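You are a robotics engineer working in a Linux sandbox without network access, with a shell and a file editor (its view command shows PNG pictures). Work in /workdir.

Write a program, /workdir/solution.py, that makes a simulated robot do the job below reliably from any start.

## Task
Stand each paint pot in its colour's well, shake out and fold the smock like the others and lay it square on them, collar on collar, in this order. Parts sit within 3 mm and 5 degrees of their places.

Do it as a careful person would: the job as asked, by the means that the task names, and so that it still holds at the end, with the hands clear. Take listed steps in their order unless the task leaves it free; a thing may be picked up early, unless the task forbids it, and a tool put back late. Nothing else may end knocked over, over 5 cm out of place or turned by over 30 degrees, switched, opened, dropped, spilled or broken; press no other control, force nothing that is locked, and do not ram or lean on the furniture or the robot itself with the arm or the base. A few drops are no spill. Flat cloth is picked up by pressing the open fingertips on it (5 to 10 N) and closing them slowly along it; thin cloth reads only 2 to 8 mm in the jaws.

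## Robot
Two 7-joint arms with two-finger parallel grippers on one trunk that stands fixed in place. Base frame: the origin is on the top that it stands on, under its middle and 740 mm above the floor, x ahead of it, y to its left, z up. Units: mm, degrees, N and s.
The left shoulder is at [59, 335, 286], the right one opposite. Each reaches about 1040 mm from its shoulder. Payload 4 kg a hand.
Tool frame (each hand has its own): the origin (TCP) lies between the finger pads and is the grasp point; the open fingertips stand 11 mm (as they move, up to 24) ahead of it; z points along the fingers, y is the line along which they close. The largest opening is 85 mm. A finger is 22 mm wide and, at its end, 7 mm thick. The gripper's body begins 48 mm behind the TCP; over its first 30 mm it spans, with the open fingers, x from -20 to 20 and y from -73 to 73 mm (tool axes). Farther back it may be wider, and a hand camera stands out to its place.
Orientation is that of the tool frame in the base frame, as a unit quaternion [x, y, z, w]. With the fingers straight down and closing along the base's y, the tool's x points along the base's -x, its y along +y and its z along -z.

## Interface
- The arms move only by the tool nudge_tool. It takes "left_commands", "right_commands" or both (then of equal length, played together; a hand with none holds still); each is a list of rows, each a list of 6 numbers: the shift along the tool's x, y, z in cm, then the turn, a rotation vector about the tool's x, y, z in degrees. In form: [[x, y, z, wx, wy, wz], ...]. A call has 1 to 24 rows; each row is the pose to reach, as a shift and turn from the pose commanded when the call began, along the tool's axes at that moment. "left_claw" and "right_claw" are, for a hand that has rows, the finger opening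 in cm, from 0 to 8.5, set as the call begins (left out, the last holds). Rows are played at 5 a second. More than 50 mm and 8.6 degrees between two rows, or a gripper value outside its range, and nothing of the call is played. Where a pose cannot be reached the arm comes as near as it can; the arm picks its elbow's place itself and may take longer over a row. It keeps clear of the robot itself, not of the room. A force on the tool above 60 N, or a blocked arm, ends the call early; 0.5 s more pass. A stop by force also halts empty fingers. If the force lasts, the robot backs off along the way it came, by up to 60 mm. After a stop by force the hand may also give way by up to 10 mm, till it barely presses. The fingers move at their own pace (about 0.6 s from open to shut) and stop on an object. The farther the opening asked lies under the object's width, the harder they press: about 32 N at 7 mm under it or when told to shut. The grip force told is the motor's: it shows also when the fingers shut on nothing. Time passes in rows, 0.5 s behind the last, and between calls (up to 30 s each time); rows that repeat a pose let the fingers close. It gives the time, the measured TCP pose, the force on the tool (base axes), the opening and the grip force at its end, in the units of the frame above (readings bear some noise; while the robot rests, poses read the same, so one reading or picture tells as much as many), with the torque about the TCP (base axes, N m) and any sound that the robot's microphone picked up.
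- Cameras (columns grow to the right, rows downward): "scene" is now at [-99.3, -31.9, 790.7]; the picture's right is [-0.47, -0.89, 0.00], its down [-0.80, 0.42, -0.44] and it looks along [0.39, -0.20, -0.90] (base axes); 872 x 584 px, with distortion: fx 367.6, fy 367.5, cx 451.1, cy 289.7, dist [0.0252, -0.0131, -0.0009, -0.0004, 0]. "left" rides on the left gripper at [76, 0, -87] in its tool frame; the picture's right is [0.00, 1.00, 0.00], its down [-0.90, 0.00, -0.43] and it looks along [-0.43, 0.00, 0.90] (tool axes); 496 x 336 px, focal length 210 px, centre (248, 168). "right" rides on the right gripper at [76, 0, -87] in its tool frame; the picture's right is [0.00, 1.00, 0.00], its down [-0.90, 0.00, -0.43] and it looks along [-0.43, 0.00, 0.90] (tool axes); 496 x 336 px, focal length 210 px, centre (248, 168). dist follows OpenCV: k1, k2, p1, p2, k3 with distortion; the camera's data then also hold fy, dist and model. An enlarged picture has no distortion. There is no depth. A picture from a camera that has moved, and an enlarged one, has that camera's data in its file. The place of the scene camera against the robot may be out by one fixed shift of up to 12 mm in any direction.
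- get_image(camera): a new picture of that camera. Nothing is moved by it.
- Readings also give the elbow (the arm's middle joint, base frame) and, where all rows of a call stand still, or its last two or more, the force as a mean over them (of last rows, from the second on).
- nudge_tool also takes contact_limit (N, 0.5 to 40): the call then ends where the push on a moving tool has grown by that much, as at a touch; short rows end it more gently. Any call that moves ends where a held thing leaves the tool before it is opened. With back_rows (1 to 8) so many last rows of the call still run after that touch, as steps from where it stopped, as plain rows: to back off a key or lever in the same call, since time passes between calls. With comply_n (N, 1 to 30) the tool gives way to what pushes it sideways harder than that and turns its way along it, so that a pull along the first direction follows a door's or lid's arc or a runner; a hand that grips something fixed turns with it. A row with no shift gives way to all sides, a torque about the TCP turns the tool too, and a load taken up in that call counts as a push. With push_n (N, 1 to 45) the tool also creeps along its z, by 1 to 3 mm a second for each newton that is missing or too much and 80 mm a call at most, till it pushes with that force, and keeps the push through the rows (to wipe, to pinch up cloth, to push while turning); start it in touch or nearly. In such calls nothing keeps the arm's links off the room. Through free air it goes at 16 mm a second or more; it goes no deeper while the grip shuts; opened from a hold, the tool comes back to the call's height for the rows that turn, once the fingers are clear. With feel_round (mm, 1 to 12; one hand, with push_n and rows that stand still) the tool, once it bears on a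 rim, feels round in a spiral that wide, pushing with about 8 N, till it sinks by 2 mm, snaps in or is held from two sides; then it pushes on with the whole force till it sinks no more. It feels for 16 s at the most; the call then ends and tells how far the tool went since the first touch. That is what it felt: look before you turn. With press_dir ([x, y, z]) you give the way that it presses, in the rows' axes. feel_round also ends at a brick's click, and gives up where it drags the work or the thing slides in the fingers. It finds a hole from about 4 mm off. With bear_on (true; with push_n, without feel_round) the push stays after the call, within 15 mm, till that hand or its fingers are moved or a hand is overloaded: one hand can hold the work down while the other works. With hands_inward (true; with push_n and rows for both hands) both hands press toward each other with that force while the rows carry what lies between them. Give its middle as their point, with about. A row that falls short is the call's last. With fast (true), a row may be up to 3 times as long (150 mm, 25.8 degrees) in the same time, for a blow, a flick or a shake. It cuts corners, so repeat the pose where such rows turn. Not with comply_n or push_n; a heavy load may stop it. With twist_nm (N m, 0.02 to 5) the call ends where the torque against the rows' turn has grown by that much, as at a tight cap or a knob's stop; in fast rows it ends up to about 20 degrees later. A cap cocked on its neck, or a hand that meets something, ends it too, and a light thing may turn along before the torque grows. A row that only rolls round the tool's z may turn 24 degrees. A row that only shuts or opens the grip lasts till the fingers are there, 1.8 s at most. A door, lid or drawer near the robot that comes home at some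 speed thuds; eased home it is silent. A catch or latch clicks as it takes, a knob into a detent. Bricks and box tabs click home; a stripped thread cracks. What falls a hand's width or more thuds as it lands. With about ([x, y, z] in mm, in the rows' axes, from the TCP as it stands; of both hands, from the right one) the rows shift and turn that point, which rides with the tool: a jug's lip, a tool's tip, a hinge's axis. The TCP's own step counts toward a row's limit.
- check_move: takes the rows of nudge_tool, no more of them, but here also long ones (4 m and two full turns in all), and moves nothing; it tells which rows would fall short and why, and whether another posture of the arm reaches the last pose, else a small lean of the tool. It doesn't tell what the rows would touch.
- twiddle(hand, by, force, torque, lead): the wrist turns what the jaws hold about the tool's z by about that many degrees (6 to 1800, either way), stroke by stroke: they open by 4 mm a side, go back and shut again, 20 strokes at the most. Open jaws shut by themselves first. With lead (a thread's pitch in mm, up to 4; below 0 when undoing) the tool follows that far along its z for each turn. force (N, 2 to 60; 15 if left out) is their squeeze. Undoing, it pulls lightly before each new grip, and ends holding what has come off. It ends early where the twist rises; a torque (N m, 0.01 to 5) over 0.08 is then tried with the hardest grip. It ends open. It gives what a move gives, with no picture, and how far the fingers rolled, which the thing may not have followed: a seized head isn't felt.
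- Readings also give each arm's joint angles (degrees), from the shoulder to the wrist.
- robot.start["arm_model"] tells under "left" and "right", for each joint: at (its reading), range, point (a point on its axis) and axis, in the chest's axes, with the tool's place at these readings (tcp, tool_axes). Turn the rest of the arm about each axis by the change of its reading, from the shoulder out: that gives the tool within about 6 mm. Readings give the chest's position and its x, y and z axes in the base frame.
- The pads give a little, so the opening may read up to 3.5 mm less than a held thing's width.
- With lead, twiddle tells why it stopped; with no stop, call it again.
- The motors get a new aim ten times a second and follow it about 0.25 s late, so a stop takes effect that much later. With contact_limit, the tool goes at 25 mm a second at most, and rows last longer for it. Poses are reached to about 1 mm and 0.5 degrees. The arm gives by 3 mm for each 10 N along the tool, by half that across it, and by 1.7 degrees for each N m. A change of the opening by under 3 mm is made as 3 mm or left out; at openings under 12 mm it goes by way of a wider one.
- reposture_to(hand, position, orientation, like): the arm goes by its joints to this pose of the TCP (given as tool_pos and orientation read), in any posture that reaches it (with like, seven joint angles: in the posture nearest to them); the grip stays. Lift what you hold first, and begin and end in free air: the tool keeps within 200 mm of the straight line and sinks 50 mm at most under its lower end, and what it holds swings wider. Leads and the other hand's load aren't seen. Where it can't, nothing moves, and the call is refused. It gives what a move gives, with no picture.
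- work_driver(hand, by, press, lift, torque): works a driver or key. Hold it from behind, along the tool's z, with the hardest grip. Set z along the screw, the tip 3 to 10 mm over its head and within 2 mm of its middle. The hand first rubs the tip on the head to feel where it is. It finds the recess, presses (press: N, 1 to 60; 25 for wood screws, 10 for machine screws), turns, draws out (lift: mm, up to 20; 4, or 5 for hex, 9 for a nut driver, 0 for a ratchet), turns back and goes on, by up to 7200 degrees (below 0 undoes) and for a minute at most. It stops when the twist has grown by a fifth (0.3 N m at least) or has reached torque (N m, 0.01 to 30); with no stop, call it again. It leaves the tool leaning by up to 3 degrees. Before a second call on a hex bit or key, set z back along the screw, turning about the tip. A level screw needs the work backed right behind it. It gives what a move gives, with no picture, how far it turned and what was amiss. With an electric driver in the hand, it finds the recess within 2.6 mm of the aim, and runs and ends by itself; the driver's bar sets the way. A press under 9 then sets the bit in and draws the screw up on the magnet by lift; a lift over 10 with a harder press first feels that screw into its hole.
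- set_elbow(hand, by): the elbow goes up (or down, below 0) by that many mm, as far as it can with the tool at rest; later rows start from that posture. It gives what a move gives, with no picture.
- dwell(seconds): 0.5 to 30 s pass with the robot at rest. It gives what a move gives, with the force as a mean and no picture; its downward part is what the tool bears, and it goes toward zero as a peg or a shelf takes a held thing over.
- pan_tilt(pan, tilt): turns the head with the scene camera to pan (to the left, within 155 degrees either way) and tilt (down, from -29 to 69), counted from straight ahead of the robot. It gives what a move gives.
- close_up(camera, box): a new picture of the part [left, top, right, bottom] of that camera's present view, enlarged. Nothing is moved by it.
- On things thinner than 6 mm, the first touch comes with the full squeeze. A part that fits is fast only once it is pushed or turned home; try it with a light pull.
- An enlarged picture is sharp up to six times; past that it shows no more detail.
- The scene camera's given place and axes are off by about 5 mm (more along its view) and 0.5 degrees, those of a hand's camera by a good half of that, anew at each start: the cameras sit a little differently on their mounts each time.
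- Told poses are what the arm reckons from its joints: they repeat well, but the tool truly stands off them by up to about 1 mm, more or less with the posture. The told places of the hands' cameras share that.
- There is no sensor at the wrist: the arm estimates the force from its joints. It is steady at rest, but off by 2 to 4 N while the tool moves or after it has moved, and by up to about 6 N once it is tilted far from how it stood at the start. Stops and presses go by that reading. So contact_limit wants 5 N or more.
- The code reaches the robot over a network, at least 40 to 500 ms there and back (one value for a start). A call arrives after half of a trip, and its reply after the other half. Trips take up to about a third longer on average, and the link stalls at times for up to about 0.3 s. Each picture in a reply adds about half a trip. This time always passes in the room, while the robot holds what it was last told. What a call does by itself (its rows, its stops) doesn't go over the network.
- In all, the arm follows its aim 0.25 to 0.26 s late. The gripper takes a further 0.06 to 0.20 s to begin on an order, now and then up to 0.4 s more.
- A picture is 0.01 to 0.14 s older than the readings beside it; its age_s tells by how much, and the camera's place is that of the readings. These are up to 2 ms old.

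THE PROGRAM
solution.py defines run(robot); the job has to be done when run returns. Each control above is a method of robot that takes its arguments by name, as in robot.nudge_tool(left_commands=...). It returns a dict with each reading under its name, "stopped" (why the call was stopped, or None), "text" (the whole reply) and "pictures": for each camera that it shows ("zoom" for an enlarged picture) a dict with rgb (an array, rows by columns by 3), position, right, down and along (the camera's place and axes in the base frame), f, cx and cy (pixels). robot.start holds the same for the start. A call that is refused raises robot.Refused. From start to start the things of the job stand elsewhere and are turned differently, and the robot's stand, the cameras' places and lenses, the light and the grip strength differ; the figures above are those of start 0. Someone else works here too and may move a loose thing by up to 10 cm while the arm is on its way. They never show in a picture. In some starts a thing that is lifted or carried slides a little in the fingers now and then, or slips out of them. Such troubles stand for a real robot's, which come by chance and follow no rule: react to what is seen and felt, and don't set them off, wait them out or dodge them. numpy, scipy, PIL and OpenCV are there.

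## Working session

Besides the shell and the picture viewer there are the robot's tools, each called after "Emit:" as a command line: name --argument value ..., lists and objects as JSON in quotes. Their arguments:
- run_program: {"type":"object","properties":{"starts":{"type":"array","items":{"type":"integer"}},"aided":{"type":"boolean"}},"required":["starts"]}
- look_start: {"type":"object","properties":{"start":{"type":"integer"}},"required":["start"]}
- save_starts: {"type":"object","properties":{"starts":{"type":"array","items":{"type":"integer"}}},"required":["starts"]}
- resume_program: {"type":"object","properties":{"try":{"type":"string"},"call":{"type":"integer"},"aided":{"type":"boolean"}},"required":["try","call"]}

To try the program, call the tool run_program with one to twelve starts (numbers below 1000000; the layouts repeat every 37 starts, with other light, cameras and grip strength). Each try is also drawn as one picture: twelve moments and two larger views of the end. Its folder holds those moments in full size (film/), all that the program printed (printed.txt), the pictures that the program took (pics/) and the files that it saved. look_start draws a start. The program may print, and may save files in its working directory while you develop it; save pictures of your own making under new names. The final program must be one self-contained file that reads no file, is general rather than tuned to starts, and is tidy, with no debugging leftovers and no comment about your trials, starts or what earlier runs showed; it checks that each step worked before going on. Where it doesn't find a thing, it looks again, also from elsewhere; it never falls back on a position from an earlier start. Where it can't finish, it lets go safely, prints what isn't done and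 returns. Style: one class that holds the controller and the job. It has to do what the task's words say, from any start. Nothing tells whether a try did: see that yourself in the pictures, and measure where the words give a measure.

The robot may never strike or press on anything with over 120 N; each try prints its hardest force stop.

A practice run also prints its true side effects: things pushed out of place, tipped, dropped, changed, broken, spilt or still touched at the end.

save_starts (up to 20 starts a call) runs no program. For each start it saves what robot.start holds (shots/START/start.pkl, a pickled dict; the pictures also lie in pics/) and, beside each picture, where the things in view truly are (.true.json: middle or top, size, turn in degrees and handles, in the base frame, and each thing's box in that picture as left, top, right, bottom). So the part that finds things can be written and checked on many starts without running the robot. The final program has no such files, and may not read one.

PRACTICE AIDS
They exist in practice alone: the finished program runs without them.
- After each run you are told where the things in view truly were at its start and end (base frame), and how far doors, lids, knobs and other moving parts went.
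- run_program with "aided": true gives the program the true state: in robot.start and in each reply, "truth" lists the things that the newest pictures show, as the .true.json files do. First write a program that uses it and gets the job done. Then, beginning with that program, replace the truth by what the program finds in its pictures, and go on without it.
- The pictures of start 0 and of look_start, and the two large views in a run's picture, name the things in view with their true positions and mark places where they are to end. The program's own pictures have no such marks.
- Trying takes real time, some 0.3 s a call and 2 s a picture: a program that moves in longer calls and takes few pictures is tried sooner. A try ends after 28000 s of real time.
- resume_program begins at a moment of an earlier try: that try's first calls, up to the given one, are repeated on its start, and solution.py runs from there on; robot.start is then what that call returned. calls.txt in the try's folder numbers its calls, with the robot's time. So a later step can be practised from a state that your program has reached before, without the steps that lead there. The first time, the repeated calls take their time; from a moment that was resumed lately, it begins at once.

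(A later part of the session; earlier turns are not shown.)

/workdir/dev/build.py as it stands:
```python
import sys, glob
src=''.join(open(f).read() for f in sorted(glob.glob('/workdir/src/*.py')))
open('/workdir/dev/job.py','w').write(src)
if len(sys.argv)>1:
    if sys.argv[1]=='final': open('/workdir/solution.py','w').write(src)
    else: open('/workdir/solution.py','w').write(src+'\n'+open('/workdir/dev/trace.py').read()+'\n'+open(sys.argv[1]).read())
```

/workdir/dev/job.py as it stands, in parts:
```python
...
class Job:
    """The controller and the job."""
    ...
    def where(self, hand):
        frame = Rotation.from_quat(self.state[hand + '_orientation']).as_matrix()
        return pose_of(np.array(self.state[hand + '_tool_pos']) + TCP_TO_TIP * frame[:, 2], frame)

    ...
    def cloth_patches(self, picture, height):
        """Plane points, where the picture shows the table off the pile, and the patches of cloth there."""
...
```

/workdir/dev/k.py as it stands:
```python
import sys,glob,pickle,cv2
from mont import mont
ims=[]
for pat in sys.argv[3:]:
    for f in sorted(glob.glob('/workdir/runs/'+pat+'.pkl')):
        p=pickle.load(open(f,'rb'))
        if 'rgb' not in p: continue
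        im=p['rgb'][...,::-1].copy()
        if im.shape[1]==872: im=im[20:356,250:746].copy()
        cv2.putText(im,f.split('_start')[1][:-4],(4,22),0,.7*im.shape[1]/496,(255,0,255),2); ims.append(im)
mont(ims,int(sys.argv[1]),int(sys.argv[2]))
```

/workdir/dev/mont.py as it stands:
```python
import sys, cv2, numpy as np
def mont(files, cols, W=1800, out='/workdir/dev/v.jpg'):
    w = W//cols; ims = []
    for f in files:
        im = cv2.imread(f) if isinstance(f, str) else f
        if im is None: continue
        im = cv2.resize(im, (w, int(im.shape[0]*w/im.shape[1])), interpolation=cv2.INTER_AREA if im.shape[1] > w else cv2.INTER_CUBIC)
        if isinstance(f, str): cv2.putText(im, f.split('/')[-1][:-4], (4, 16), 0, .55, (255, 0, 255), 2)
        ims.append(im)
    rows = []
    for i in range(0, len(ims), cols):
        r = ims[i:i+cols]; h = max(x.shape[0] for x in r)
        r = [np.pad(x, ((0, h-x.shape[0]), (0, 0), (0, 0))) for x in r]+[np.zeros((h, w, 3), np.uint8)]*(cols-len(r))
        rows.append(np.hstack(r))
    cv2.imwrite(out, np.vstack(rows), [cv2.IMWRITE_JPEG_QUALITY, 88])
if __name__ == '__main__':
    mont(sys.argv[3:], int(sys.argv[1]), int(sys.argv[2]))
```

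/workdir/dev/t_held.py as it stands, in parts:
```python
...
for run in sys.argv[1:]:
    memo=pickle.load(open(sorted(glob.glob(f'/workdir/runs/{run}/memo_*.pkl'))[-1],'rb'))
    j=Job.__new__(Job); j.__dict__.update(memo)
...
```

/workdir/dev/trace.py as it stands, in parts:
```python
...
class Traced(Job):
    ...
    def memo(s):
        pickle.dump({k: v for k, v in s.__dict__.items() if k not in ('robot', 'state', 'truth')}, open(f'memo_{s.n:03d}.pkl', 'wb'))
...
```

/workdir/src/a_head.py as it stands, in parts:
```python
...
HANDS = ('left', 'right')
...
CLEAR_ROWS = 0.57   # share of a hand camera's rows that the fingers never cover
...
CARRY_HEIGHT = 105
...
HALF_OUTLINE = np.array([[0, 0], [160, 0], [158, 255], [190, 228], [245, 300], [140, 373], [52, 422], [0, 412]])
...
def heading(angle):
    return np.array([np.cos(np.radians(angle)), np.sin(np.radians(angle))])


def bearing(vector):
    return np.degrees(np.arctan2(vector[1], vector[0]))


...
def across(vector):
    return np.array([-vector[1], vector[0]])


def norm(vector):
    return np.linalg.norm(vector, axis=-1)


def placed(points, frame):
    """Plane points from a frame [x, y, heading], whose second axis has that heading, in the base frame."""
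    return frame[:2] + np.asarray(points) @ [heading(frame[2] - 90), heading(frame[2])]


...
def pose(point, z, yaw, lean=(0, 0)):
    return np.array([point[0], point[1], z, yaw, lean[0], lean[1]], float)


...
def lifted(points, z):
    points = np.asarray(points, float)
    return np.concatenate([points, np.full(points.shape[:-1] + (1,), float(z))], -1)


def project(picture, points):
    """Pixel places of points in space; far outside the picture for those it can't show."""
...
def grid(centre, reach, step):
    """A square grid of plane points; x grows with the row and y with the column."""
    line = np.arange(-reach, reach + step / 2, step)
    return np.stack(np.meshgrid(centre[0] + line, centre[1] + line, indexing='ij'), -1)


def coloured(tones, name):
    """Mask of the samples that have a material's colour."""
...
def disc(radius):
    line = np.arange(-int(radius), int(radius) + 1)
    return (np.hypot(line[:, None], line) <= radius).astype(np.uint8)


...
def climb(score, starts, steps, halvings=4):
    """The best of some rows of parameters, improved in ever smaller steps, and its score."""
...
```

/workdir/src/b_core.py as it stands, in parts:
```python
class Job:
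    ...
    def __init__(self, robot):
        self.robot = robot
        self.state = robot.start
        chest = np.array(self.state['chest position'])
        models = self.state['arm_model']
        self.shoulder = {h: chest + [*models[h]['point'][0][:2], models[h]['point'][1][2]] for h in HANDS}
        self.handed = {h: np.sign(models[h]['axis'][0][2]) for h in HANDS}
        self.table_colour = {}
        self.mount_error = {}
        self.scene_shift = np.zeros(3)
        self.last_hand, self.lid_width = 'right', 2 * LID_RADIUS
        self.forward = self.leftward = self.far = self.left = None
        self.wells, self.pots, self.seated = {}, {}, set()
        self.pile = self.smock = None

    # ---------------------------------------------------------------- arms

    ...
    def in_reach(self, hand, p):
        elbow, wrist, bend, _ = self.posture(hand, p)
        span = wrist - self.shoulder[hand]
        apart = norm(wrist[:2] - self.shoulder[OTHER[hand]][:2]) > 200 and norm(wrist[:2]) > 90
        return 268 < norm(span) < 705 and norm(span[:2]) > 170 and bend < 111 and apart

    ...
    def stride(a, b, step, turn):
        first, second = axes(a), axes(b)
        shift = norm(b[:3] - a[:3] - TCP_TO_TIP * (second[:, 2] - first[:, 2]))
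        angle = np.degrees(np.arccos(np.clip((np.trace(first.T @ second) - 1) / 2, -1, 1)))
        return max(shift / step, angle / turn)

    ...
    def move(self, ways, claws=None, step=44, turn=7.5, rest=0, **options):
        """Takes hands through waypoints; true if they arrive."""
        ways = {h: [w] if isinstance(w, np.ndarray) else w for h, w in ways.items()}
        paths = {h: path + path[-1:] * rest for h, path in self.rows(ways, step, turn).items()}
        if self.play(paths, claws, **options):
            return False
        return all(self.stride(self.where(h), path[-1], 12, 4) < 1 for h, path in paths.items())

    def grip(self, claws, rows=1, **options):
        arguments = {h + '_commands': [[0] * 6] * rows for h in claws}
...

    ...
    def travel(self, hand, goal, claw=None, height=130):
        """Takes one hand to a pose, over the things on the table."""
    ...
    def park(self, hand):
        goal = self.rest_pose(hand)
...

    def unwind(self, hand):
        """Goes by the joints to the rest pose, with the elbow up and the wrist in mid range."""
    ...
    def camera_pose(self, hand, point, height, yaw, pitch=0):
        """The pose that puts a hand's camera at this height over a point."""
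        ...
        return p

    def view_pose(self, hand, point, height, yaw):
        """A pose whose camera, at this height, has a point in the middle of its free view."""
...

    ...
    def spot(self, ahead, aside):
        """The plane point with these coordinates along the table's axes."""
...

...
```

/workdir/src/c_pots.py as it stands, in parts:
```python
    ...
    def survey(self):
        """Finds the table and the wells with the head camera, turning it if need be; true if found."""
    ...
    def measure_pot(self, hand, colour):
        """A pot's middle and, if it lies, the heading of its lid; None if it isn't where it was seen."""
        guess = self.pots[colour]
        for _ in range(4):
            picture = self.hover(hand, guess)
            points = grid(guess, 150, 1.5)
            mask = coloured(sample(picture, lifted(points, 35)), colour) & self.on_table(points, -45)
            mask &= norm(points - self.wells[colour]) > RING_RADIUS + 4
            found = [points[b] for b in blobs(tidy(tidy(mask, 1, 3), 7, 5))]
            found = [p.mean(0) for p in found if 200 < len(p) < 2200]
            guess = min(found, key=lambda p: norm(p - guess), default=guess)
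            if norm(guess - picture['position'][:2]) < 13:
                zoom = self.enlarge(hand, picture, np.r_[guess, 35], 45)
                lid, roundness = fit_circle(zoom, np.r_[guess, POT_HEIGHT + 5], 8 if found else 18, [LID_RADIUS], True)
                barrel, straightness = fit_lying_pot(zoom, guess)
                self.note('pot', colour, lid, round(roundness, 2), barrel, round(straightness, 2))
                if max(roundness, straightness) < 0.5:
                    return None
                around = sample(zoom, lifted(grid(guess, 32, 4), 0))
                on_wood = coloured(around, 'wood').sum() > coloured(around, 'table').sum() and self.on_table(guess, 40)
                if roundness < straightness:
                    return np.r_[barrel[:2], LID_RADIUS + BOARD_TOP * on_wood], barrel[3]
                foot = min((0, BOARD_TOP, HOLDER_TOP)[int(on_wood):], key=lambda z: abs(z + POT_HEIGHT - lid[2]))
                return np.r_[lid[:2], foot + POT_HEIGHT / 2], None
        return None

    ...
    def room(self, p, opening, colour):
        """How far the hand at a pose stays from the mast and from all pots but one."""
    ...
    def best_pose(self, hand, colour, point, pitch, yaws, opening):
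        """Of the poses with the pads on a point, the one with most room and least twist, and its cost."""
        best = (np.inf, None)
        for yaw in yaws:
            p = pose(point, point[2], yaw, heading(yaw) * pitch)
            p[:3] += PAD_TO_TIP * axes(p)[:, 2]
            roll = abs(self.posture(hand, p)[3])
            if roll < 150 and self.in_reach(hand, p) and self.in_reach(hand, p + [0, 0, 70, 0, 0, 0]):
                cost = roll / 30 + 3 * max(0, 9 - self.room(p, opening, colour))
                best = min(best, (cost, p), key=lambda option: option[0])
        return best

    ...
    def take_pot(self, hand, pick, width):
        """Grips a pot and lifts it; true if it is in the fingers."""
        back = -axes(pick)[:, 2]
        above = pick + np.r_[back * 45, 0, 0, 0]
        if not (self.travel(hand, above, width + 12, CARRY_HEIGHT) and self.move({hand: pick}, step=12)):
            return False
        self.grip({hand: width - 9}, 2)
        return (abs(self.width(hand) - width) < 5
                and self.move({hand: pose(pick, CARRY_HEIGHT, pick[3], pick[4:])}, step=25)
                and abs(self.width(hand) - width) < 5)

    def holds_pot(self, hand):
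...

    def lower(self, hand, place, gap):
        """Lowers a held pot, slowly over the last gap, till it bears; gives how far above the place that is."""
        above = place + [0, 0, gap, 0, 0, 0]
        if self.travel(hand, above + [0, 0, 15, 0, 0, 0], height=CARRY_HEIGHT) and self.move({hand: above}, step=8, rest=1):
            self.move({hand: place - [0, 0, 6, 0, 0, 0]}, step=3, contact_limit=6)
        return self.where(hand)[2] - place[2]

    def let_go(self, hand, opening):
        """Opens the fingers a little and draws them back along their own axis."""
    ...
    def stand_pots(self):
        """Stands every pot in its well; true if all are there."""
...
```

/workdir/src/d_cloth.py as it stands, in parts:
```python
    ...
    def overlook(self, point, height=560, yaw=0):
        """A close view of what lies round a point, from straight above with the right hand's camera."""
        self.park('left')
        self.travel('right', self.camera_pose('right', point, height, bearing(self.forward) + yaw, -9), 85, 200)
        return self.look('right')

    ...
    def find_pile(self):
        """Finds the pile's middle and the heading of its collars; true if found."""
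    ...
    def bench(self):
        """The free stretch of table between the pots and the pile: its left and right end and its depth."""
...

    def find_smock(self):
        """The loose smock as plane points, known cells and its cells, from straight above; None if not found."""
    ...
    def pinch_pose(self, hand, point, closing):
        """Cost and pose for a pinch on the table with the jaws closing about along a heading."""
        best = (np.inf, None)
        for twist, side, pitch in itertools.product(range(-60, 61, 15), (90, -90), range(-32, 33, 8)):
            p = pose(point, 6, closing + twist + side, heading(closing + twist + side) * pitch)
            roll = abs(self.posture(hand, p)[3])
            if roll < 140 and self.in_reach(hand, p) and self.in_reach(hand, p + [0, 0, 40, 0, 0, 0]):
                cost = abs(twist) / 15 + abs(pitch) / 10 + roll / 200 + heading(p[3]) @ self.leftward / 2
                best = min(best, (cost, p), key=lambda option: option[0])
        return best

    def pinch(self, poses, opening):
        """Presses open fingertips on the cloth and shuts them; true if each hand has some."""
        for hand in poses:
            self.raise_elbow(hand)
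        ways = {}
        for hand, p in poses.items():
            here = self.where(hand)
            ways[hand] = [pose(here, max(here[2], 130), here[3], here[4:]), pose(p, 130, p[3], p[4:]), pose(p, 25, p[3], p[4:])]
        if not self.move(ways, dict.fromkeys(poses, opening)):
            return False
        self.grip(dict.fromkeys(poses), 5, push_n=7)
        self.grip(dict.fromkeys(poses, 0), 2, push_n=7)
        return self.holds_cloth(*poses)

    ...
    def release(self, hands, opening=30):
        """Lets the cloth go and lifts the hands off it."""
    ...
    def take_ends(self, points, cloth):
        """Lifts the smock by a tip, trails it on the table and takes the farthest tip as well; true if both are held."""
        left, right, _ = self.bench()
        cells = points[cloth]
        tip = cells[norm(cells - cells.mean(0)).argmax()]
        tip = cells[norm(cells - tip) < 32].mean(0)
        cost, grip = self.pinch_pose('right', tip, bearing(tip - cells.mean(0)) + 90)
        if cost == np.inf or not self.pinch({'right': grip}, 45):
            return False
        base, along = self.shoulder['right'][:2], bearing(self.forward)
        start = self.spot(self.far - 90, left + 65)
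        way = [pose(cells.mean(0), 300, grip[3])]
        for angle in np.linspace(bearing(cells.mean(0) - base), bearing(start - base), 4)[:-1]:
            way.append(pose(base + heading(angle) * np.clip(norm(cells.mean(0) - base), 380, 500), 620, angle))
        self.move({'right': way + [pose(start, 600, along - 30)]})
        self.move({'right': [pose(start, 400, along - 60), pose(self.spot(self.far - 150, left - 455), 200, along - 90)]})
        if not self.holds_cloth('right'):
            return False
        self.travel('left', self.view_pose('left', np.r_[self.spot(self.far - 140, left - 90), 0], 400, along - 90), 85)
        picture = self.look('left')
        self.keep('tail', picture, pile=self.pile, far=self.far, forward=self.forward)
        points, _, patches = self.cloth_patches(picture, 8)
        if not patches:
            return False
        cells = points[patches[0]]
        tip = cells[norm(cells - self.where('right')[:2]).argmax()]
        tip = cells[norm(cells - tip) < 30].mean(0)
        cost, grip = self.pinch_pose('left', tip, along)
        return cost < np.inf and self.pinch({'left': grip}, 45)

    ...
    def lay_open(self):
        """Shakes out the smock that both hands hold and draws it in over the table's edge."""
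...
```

```bash
cd /workdir && python - <<'EOF'
p='/workdir/src/c_pots.py'; s=open(p).read()
s=s.replace('''                cost = roll / 30 + 3 * max(0, 9 - self.room(p, opening, colour))
''','''                cost = roll / 30 + 3 * max(0, 9 - self.room(p, opening, colour))
                cost += sum(60 for h, q in self.blocked if h == hand and self.stride(p, q, 30, 22) < 1)
''')
s=s.replace('''        if not (self.travel(hand, above, width + 12, CARRY_HEIGHT) and self.move({hand: pick}, step=12)):
            return False
''','''        if not (self.travel(hand, above, width + 12, CARRY_HEIGHT) and self.move({hand: pick}, step=12)):
            self.blocked.append((hand, pick))
            return False
''')
s=s.replace('''            self.move({hand: place - [0, 0, 6, 0, 0, 0]}, step=3, contact_limit=6)
''','''            self.move({hand: place - [0, 0, 6, 0, 0, 0]}, step=3, contact_limit=6)
        elif self.holds_pot(hand):
            self.blocked.append((hand, place))
''')
open(p,'w').write(s)
p='/workdir/src/b_core.py'; s=open(p).read()
s=s.replace('''        self.pile = self.smock = None
''','''        self.pile = self.smock = None
        self.blocked = []
''')
s=s.replace("norm(span[:2]) > 170 and","norm(span[:2]) > 200 and")
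open(p,'w').write(s)
p='/workdir/src/d_cloth.py'; s=open(p).read()
s=s.replace("self.camera_pose('right', point, height, bearing(self.forward) + yaw, -9), 85, 200)","self.view_pose('right', np.r_[point, 0], height, bearing(self.forward) + yaw), 85, 200)")
s=s.replace("pose(p, 25, p[3], p[4:])]","p]")
s=s.replace('''        self.grip(dict.fromkeys(poses), 5, push_n=7)
''','''        for _ in range(4):
            self.grip(dict.fromkeys(poses), 3, push_n=7)
            if min(self.state[h + '_wrist_force'][2] for h in poses) > 4:
                break
''')
s=s.replace("p = pose(point, 6, closing","p = pose(point, 7, closing")
s=s.replace("self.spot(self.far - 140, left - 90), 0], 400,","self.spot(self.far - 140, left - 110), 0], 450,")
open(p,'w').write(s)
EOF
cat > dev/c1.py <<'EOF'
def run(robot):
    j = Traced(robot)
    j.survey()
    for h in HANDS: j.unwind(h)
    if robot.start['t'] == 0:
        print('pots', j.stand_pots())
    for h in HANDS: j.park(h)
    j.memo()
    print('pile', j.find_pile(), j.pile, j.bench())
    j.smock = j.pile[:2] - 300 * j.forward
    points, known, cloth = j.find_smock()
    ok = j.take_ends(points, cloth)
    print('ends', ok); j.memo()
    if ok: j.lay_open()
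    else: j.release(HANDS)
    j.find_smock(); j.grip({'right': None}); j.memo()
EOF
python dev/build.py dev/c1.py; cat runs/020_start1/printed.txt | tail -20 | cut -c1-250; sed -n 45,52p runs/020_start1/calls.txt
```

```text
[10] nudge_tool real=5.6 t=144.6 stopped in row 3 (left hand): the held thing left the tool; the commanded pose is now the measured one
      L [475.8, -114.3, 104.4] w=0.0 F=[0.9, -0.4, 0.2] q=[53, 51, 14, 66, -12, 65, 51] el=[261, 71, 550]
      R [528.0, -387.3, 139.3] w=2.9 F=[-0.1, 0.6, -0.5] q=[-14, 33, -11, 96, 7, 52, -89] el=[278, -391, 641]
[11] nudge_tool real=12.2 t=148.1 
      L [616.1, -122.4, 420.8] w=0.0 F=[-0.5, 1.6, -0.2] q=[44, 39, 15, 37, -12, 76, 55] el=[255, 150, 613]
      R [618.7, -403.3, 502.5] w=2.9 F=[-0.1, 1.0, -0.6] q=[-12, 28, -11, 36, 7, 100, -85] el=[250, -375, 658]
[12] close_up real=2.1
[13] nudge_tool real=22.1 t=153.9 
      L [206.6, -132.0, 32.6] w=0.0 F=[0.7, 1.0, 0.3] q=[80, 44, 12, 99, -13, 38, 28] el=[117, 43, 588]
      R [134.9, -412.4, 28.7] w=2.9 F=[0.1, 0.6, 2.0] q=[-47, 39, 1, 141, 0, 30, -42] el=[238, -529, 611]
[14] nudge_tool real=7.4 t=155.2 
      L [206.8, -131.8, 32.6] w=29.9 F=[0.6, 1.1, 0.3] q=[80, 44, 12, 99, -13, 38, 28] el=[117, 43, 589]
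      R [135.0, -411.5, 29.3] w=30.7 F=[-0.6, 2.0, 3.1] q=[-47, 39, 1, 141, 0, 30, -42] el=[237, -528, 612]
[15] nudge_tool real=9.2 t=159.4 
      L [380.3, 118.6, 303.9] w=29.9 F=[0.5, 0.5, -0.4] q=[51, 11, 21, 95, -4, 74, 62] el=[117, 269, 698]
      R [345.0, -345.2, 329.6] w=29.9 F=[0.4, 1.6, -0.3] q=[-23, -14, -13, 116, -6, 64, 12] el=[-37, -295, 694]
[16] nudge_tool real=0.9 t=160.9 
      R [344.8, -345.1, 329.4] w=85.3 F=[1.1, 2.1, -0.5] q=[-23, -14, -14, 116, -6, 63, 12] el=[-39, -294, 693]
[17] get_image real=0.7
   TRUTH {'centre': [385, -398, 12], 'top_z': 44, 'own_corners': [[593, -417, 7], [439, -437, 5], [140, -392, 6], [587, -425, -3]], 'lies_open': 0.42, 'neck': [336, -496, 2]}
45 117.0 s nudge_tool
46 120.5 s nudge_tool
47 125.4 s nudge_tool
48 127.1 s nudge_tool
49 130.6 s nudge_tool
50 132.0 s nudge_tool
51 132.2 s get_image
52 136.2 s nudge_tool
```

Emit:
run_program --starts '[22,20,6,9]' --aided true

```text
start 22: the program ran to its end; ended at 308 s after 197 calls; force stops 0; side effects: none; picture: runs/029_start22/film.png
truly, at the start (base frame, mm): paint pot middle [351.0, 61.0, 18.0], turned -6.0 degrees; paint pot middle [464.0, -116.0, 18.0], turned -86.0 degrees; paint pot middle [347.0, -156.0, 32.0], turned -144.0 degrees; paint pot middle [465.0, -24.0, 19.0], turned 98.0 degrees; paint pot middle [280.0, -98.0, 32.0], turned -90.0 degrees; yellow painting smock middle [-34.0, -864.0, 32.0], its own corners (two of the hem, then the upper outer ends) [[-1.0, -936.0, 1.0], [-35.0, -871.0, 1.0], [40.0, -782.0, 1.0], [-86.0, -942.0, 1.0]], the middle of its top edge [-43.0, -778.0, 5.0], 20% lying open; folded smock middle [300.0, -748.0, 40.0], turned 84.0 degrees; folded smock middle [290.0, -745.0, 19.0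], turned 81.0 degrees; smock board middle [295.0, -752.0, 5.0], turned 83.0 degrees; pots board middle [270.0, -85.0, 5.0], turned 90.0 degrees; beech pot holder middle [188.0, -85.0, 18.0], turned 90.0 degrees
truly, at the end (base frame, mm): paint pot middle [152.0, -142.0, 40.0], turned -39.0 degrees; paint pot middle [152.0, -83.0, 40.0], turned -81.0 degrees; paint pot middle [153.0, -24.0, 40.0], turned -126.0 degrees; paint pot middle [214.0, -142.0, 40.0], turned -151.0 degrees; paint pot middle [212.0, -24.0, 40.0], turned -76.0 degrees; yellow painting smock middle [216.0, -467.0, 8.0], its own corners (two of the hem, then the upper outer ends) [[312.0, -459.0, 7.0], [152.0, -203.0, 15.0], [415.0, -363.0, 5.0], [135.0, -626.0, 28.0]], the middle of its top edge [312.0, -601.0, 7.0], 58% lying open
pots True
pile True [ 300.2 -753.5  173.3] (np.float64(-186.61965244453543), np.float64(-624.0650753664377), np.float64(329.5728326297241))
ends True

start 20: the program ran to its end; ended at 277 s after 178 calls; force stops 0; side effects: none; picture: runs/029_start20/film.png
truly, at the start (base frame, mm): paint pot middle [339.0, 244.0, 32.0], turned -33.0 degrees; paint pot middle [461.0, 121.0, 18.0], turned -94.0 degrees; paint pot middle [315.0, 97.0, 32.0], turned 100.0 degrees; paint pot middle [407.0, 241.0, 32.0], turned -88.0 degrees; paint pot middle [315.0, 165.0, 32.0], turned 150.0 degrees; yellow painting smock middle [-49.0, -615.0, 32.0], its own corners (two of the hem, then the upper outer ends) [[-58.0, -694.0, 1.0], [-54.0, -621.0, 1.0], [57.0, -584.0, 1.0], [-134.0, -656.0, 1.0]], the middle of its top edge [-12.0, -537.0, 5.0], 20% lying open; pots board middle [270.0, 165.0, 5.0], turned 90.0 degrees; beech pot holder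 middle [188.0, 165.0, 18.0], turned 90.0 degrees; folded smock middle [299.0, -530.0, 40.0], turned 88.0 degrees; folded smock middle [289.0, -530.0, 19.0], turned 85.0 degrees; smock board middle [294.0, -534.0, 5.0], turned 87.0 degrees
truly, at the end (base frame, mm): paint pot middle [160.0, 106.0, 40.0], turned -18.0 degrees; paint pot middle [159.0, 165.0, 40.0], turned -146.0 degrees; paint pot middle [161.0, 223.0, 40.0], turned 175.0 degrees; paint pot middle [220.0, 105.0, 40.0], turned -103.0 degrees; paint pot middle [221.0, 222.0, 40.0], turned 165.0 degrees; yellow painting smock middle [216.0, -215.0, 7.0], its own corners (two of the hem, then the upper outer ends) [[151.0, 51.0, 12.0], [241.0, -172.0, 1.0], [145.0, -413.0, 35.0], [418.0, -100.0, 6.0]], the middle of its top edge [329.0, -344.0, 2.0], 63% lying open; pots board middle [270.0, 165.0, 5.0], turned 90.0 degrees
pots True
pile True [ 299.9 -535.7  177.5] (np.float64(58.715053905964226), np.float64(-415.46876062928817), np.float64(326.4286733438053))
ends True

start 6: the program ran to its end; ended at 303 s after 163 calls; force stops 0; side effects: none; picture: runs/029_start6/film.png
truly, at the start (base frame, mm): paint pot middle [180.0, 313.0, 23.0], turned -180.0 degrees; paint pot middle [396.0, 139.0, 32.0], turned 2.0 degrees; paint pot middle [353.0, 199.0, 32.0], turned 94.0 degrees; paint pot middle [299.0, 267.0, 32.0], turned 93.0 degrees; paint pot middle [265.0, 187.0, 32.0], turned 29.0 degrees; yellow painting smock middle [607.0, -610.0, 32.0], its own corners (two of the hem, then the upper outer ends) [[649.0, -677.0, 2.0], [607.0, -618.0, 1.0], [670.0, -519.0, 1.0], [566.0, -695.0, 1.0]], the middle of its top edge [586.0, -526.0, 5.0], 20% lying open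; folded smock middle [751.0, -326.0, 40.0], turned 123.0 degrees; pots board middle [251.0, 130.0, 5.0], turned 135.0 degrees; folded smock middle [742.0, -332.0, 19.0], turned 121.0 degrees; smock board middle [749.0, -333.0, 5.0], turned 122.0 degrees; beech pot holder middle [193.0, 72.0, 18.0], turned 135.0 degrees
truly, at the end (base frame, mm): paint pot middle [214.0, 11.0, 40.0], turned 150.0 degrees; paint pot middle [173.0, 51.0, 40.0], turned 32.0 degrees; paint pot middle [132.0, 92.0, 40.0], turned 108.0 degrees; paint pot middle [257.0, 53.0, 40.0], turned 79.0 degrees; paint pot middle [174.0, 135.0, 40.0], turned 29.0 degrees; yellow painting smock middle [442.0, -180.0, 7.0], its own corners (two of the hem, then the upper outer ends) [[482.0, -117.0, 14.0], [216.0, -46.0, 24.0], [501.0, 36.0, 5.0], [515.0, -366.0, 16.0]], the middle of its top edge [617.0, -189.0, 2.0], 61% lying open
pots True
pile True [ 750.7 -328.3   33.7] (np.float64(-190.4123003741072), np.float64(-623.44151079712), np.float64(576.9912351181254))
ends True

start 9: the program ran to its end; ended at 309 s after 167 calls; force stops 0; side effects: none; picture: runs/029_start9/film.png
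truly, at the start (base frame, mm): paint pot middle [361.0, 399.0, 23.0], turned -162.0 degrees; paint pot middle [510.0, 145.0, 32.0], turned -131.0 degrees; paint pot middle [423.0, 132.0, 32.0], turned 175.0 degrees; paint pot middle [480.0, 311.0, 32.0], turned 124.0 degrees; paint pot middle [415.0, 215.0, 32.0], turned 150.0 degrees; yellow painting smock middle [84.0, -521.0, 32.0], its own corners (two of the hem, then the upper outer ends) [[113.0, -595.0, 1.0], [83.0, -529.0, 1.0], [163.0, -444.0, 1.0], [28.0, -597.0, 1.0]], the middle of its top edge [80.0, -435.0, 5.0], 21% lying open; pots board middle [370.0, 215.0, 5.0], turned 90.0 degrees; beech pot holder middle [288.0, 215.0, 18.0], turned 90.0 degrees
truly, at the end (base frame, mm): paint pot middle [257.0, 158.0, 40.0], turned 138.0 degrees; paint pot middle [258.0, 215.0, 40.0], turned -162.0 degrees; paint pot middle [257.0, 273.0, 40.0], turned 175.0 degrees; paint pot middle [317.0, 157.0, 40.0], turned 94.0 degrees; paint pot middle [317.0, 274.0, 40.0], turned 150.0 degrees; yellow painting smock middle [288.0, -175.0, 6.0], its own corners (two of the hem, then the upper outer ends) [[187.0, 87.0, 13.0], [343.0, -124.0, 2.0], [225.0, -360.0, 30.0], [495.0, -69.0, 9.0]], the middle of its top edge [401.0, -308.0, 2.0], 69% lying open; pots board middle [370.0, 215.0, 5.0], turned 90.0 degrees
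pots True
pile True [ 412.2 -537.     2.5] (np.float64(109.17095378766214), np.float64(-419.13937383476286), np.float64(430.5284572039128))
ends True
```

```bash
cd /workdir; python dev/k.py 5 2000 029_start*/*
```

```text
(no output)
```

View /workdir/dev/v.jpg

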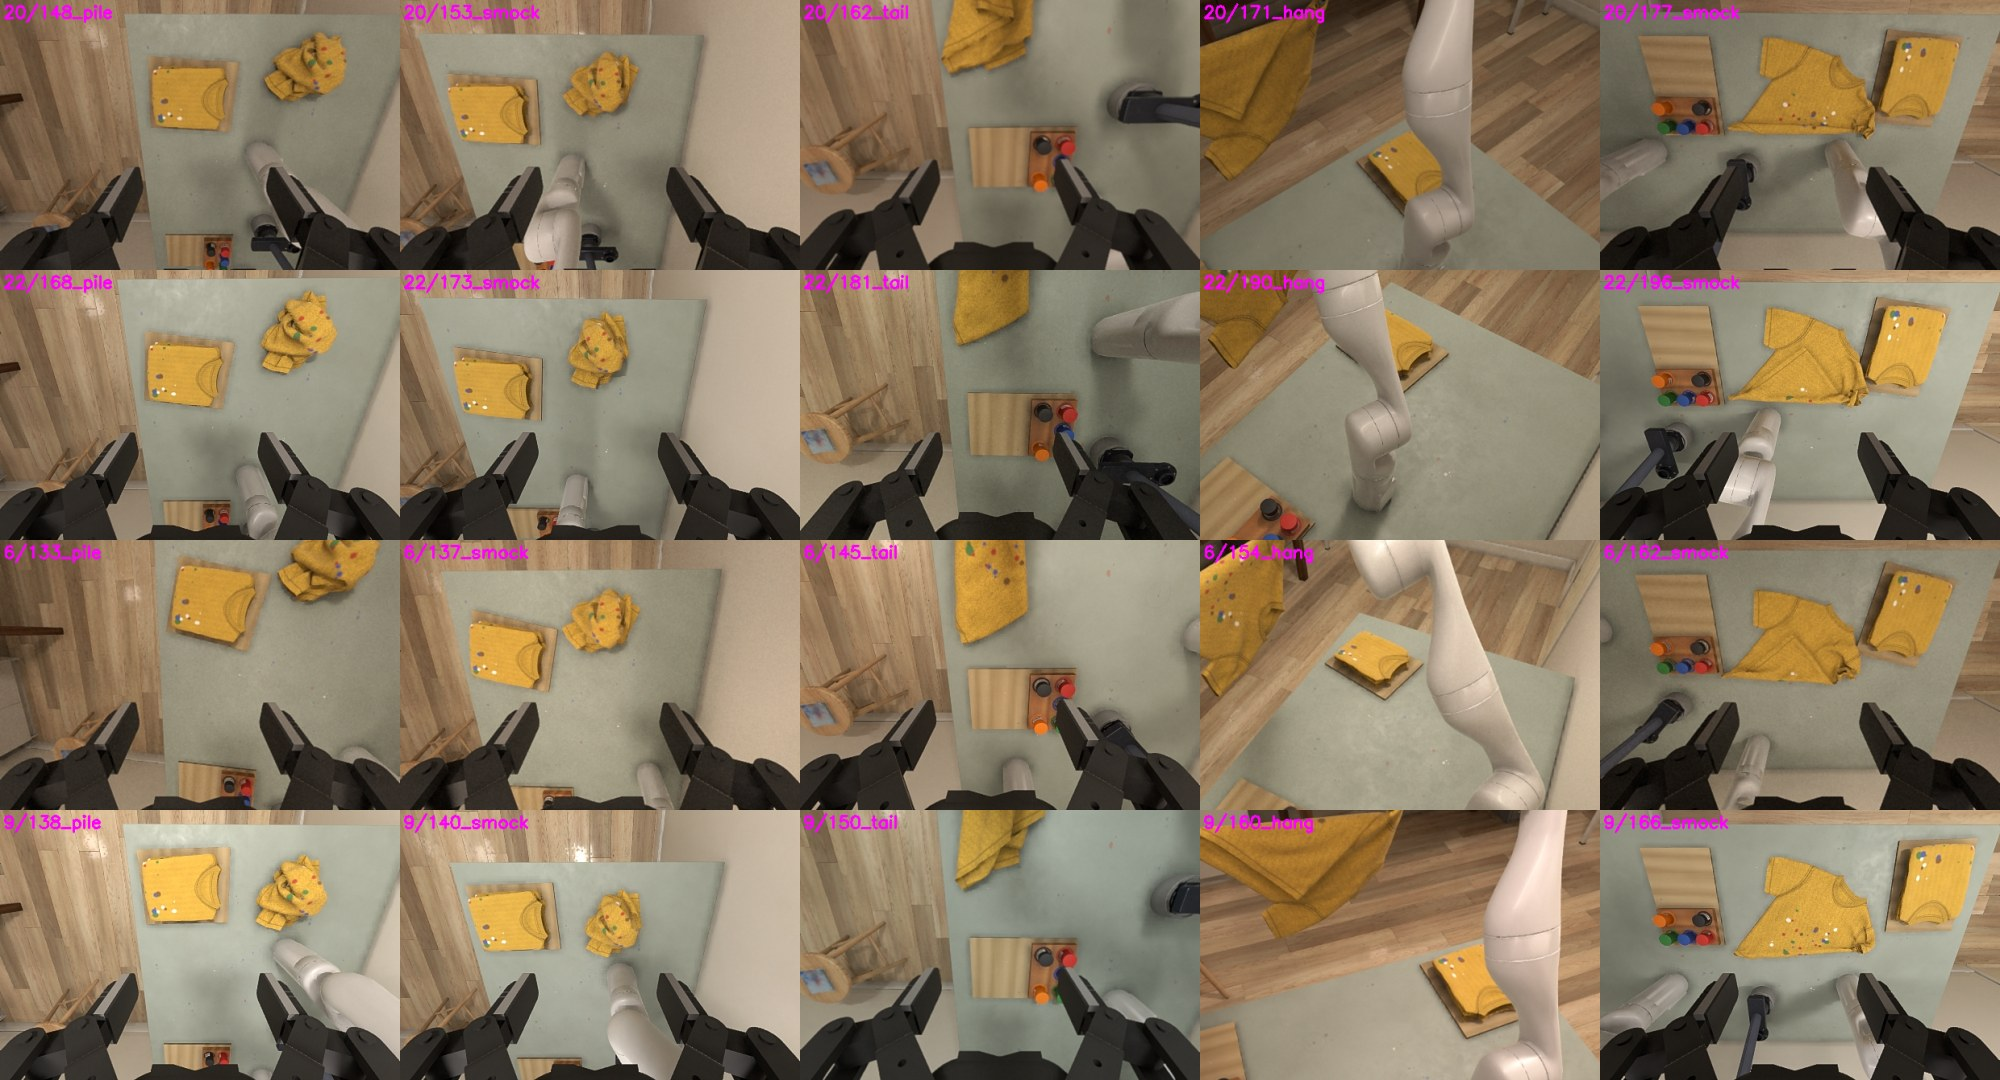

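```bash
cd /workdir && cat >> src/a_head.py <<'EOF'


def smock_distance(points):
    """How far points in a smock's own frame lie outside (or, below 0, inside) its flat outline."""
    points = np.stack([abs(points[..., 0]), points[..., 1]], -1)[..., None, :]
    starts, edges = HALF_OUTLINE[:-1], np.diff(HALF_OUTLINE, axis=0)
    offsets = points - starts
    shares = np.clip((offsets * edges).sum(-1) / (edges ** 2).sum(-1), 0, 1)
    rising = offsets[..., 1] / np.where(edges[:, 1], edges[:, 1], 1e-9)
    crossings = ((rising >= 0) & (rising < 1) & (rising * edges[:, 0] > offsets[..., 0])).sum(-1)
    return norm(offsets - shares[..., None] * edges).min(-1) * (1 - 2 * (crossings % 2))


def mirrored(points, offset, angle):
    """Plane points mirrored in the line that lies this far along a heading, and their distance past it."""
    normal = np.moveaxis(heading(angle), 0, -1)
    past = (points * normal).sum(-1) - offset
    return points - 2 * past[..., None] * normal, past


def fit_smock(outline, creases):
    """Fits a smock with one fold to outline points; gives its frame, the fold (offset, heading) and the misfit."""
    middle = outline.mean(0)
    outline = outline[::max(1, len(outline) // 110)] - middle
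    distances = smock_distance(grid((0, 230), 600, 3)).astype(np.float32)

    def score(shapes):
        x, y, turn, offset, angle = shapes.T[..., None]
        images, past = mirrored(outline, offset, angle)
        c, s = heading(turn)
        layers = []
        for dx, dy in ((p[..., 0] - x, p[..., 1] - y) for p in (outline, images)):
            row, column = (((600 + d) / 3).astype(np.float32) for d in (dx * s - dy * c, dx * c + dy * s))
            layers.append(cv2.remap(distances, column, row, cv2.INTER_LINEAR, borderMode=cv2.BORDER_REPLICATE))
        return -np.minimum(abs(np.maximum(np.minimum(*layers), past)), 22).mean(-1)

    fits = []
    for offset, angle in creases:
        offset -= middle @ heading(angle)
        for sector in range(0, 360, 60):
            starts = [[*(heading(angle) * (offset - depth) + heading(angle + 90) * aside), turn, offset, angle]
                      for turn in range(sector, sector + 60, 6) for depth in range(0, 240, 15) for aside in range(-60, 61, 20)]
            fits.append(climb(score, starts, [6, 6, 3, 4, 2], 2))
    (x, y, turn, offset, angle), fit = max(fits, key=lambda fit: fit[1])
    return np.r_[middle + [x, y] - 230 * heading(turn), turn], (offset + middle @ heading(angle), angle), -fit


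def long_sides(cells):
    """The three longest straight sides of a patch's hull, each as offset and outward heading."""
    hull = cv2.approxPolyDP(cv2.convexHull(cells.astype(np.float32)), 10, True)[:, 0].astype(float)
    sides = sorted(zip(hull, np.roll(hull, -1, 0)), key=lambda side: -norm(side[1] - side[0]))[:3]
    angles = [bearing(b - a) + 90 * np.sign(across(b - a) @ (a - cells.mean(0))) for a, b in sides]
    return [(a @ heading(angle), angle) for (a, _), angle in zip(sides, angles)]


def outline_of(points, known, cloth):
    """The points round a patch, but for those where it goes on out of sight."""
    row, column = cv2.findContours(cloth.astype(np.uint8), cv2.RETR_EXTERNAL, cv2.CHAIN_APPROX_NONE)[0][0][:, 0, ::-1].T
    clear = cv2.erode(known.astype(np.uint8), disc(2))[row, column] > 0
    return points[row[clear], column[clear]]
EOF
cat > dev/t_fit.py <<'EOF'
import sys,glob,pickle,time
sys.path.insert(0,'/workdir/dev')
from job import *
from mont import mont
np.set_printoptions(precision=0,suppress=True,linewidth=200)
def load(f):
    p=pickle.load(open(f,'rb'))
    run=f.rsplit('/',1)[0]
    memos=sorted(glob.glob(run+'/memo_*.pkl'))
    j=Job.__new__(Job); j.__dict__.update(pickle.load(open(memos[-1],'rb'))); j.state=p['state']
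    cam='right'
    t=cv2.GaussianBlur(p['rgb'].astype(np.float32),(0,0),.7)/p['table'][cam]
    if p['rgb'].shape[:2]==(336,496) and abs(p['f']-210)<15: t[int(CLEAR_ROWS*len(t)):]=np.nan
    p['tones']=t
    return j,p
def view(j,p,centre,reach=330,z=8,step=1.2):
    a=np.arange(reach,-reach,-step)
    pts=centre+a[:,None,None]*j.forward+a[None,:,None]*j.leftward
    uv=project(p,lifted(pts,z)).astype(np.float32)
    im=cv2.remap(p['rgb'][...,::-1],uv[...,0],uv[...,1],cv2.INTER_CUBIC)
    px=lambda q:np.stack([(reach-(q-centre)@j.leftward)/step,(reach-(q-centre)@j.forward)/step],-1).round().astype(np.int32)
    return im,px
def dense(P,n=12):
    return np.vstack([np.linspace(a,b,n) for a,b in zip(P,np.roll(P,-1,0))])
FULL=np.vstack([HALF_OUTLINE,HALF_OUTLINE[::-1]*[-1,1]])
if __name__=='__main__':
    ims=[]
    for pat in sys.argv[3:]:
      for f in sorted(glob.glob('/workdir/runs/'+pat+'.pkl')):
        j,p=load(f)
        points,known,patches=j.cloth_patches(p,8); cloth=patches[0]
        t=time.time()
        o=outline_of(points,known,cloth)
        frame,crease,misfit=fit_smock(o,long_sides(points[cloth]))
        print(f[14:],frame,np.array(crease),round(misfit,1),round(time.time()-t,1),'area',cloth.sum()*9//100)
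        im,px=view(j,p,points[cloth].mean(0))
        q=placed(dense(FULL),frame); m,past=mirrored(q,*crease); q=np.where(past[:,None]>0,m,q)
        for a in px(o): cv2.circle(im,tuple(a),1,(255,0,0),-1)
        for a in px(q): cv2.circle(im,tuple(a),2,(0,0,255),-1)
        for t in p['truth'] or []:
            if 'own_corners' in t:
                for a in px(np.array(t['own_corners'])[:,:2]): cv2.circle(im,tuple(a),5,(0,255,0),2)
        cv2.putText(im,f.split('runs/')[1][:-4].replace('_start','/')+f' {misfit:.1f}',(4,22),0,.7,(255,0,255),2); ims.append(im)
    mont(ims,int(sys.argv[1]),int(sys.argv[2]))
EOF
python dev/build.py; python dev/t_fit.py 3 1650 029_start20/177* 029_start22/196* 029_start6/162* 029_start9/166* 029_start9/140* 029_start6/137*
```

```text
029_start20/177_smock.pkl [ 25. -59. 316.] [-137. -180.] 4.6 0.4 area 832
029_start22/196_smock.pkl [  31. -291.  311.] [-160. -184.] 5.9 0.4 area 756
029_start6/162_smock.pkl [ 202. -229.  364.] [ -88. -133.] 6.1 0.4 area 822
029_start9/166_smock.pkl [ 93. -24. 316.] [-181. -176.] 4.5 0.4 area 924
029_start9/140_smock.pkl [ -73. -255.  324.] [401. -30.] 12.8 0.4 area 248
029_start6/137_smock.pkl [ 305. -430.  308.] [859. -23.] 12.1 0.5 area 247
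```

View /workdir/dev/v.jpg

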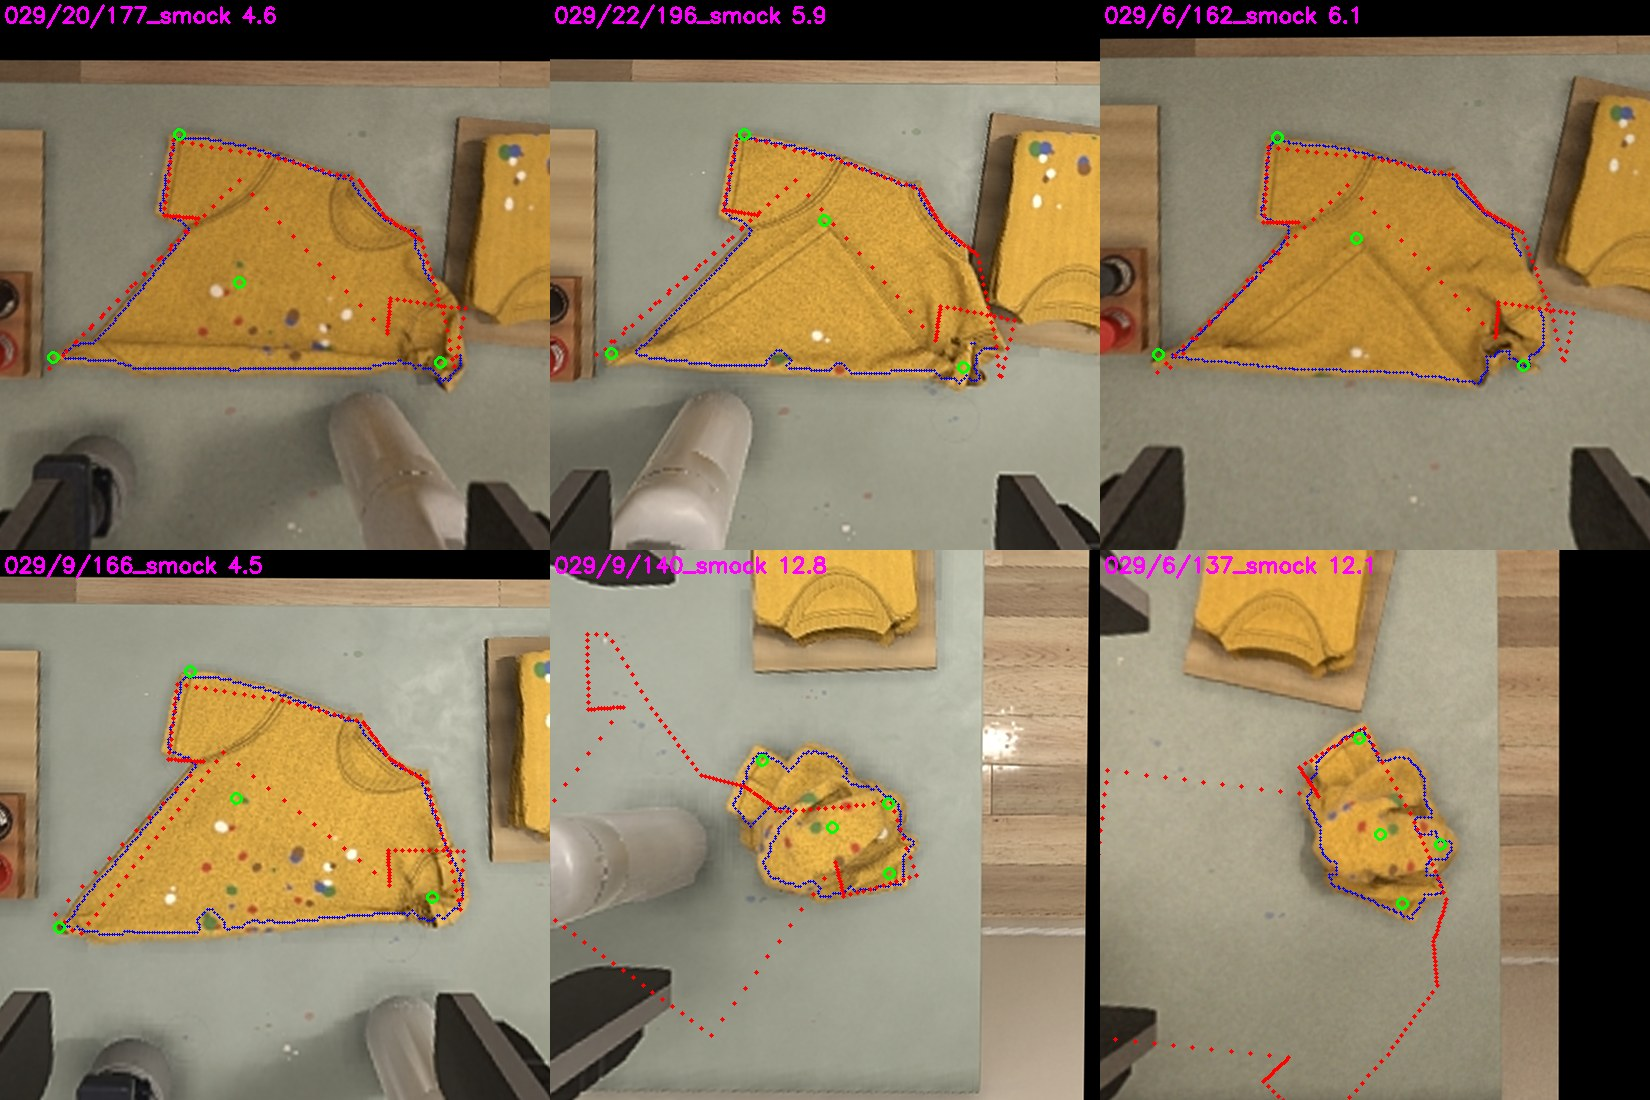

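```bash
cd /workdir && cat > dev/t_sat.py <<'EOF'
from t_fit import *
ims=[]
for pat in sys.argv[1:]:
  for f in sorted(glob.glob('/workdir/runs/'+pat+'.pkl')):
    j,p=load(f); t=cv2.GaussianBlur(p['rgb'].astype(np.float32),(0,0),.7)/p['table']['right']
    r,g,b=np.moveaxis(t,-1,0)
    s=1-2*b/(r+g)
    core=coloured(t,'cloth')
    print(f[14:],p['table']['right'],np.round(np.median(t[core],0)*100),np.round(np.percentile(s[core],[5,50,95])*100))
    ims.append(cv2.applyColorMap((np.clip(s,0,1)*255).astype(np.uint8)[:200],cv2.COLORMAP_TURBO))
mont(ims,3,1500)
EOF
cd dev; python t_sat.py 029_start20/177* 029_start22/196* 029_start6/162* 029_start9/166* 029_start9/140* 029_start6/137* 028_start34/159* 028_start34/134* 028_start1/170*
```

```text
029_start20/177_smock.pkl [122. 116. 100.] [147. 114.  52.] [57. 60. 63.]
029_start22/196_smock.pkl [151. 150. 131.] [137. 105.  49.] [57. 60. 63.]
029_start6/162_smock.pkl [139. 133. 113.] [134. 102.  46.] [57. 61. 64.]
029_start9/166_smock.pkl [152. 149. 132.] [141. 112.  53.] [55. 58. 61.]
029_start9/140_smock.pkl [161. 160. 144.] [141. 111.  52.] [55. 58. 62.]
029_start6/137_smock.pkl [165. 158. 135.] [134. 103.  48.] [56. 59. 63.]
028_start34/159_smock.pkl [145. 148. 129.] [130. 100.  46.] [57. 61. 62.]
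028_start34/134_smock.pkl [128. 129. 112.] [143. 110.  52.] [56. 59. 62.]
028_start1/170_smock.pkl [134. 141. 121.] [132. 102.  47.] [56. 60. 64.]
```

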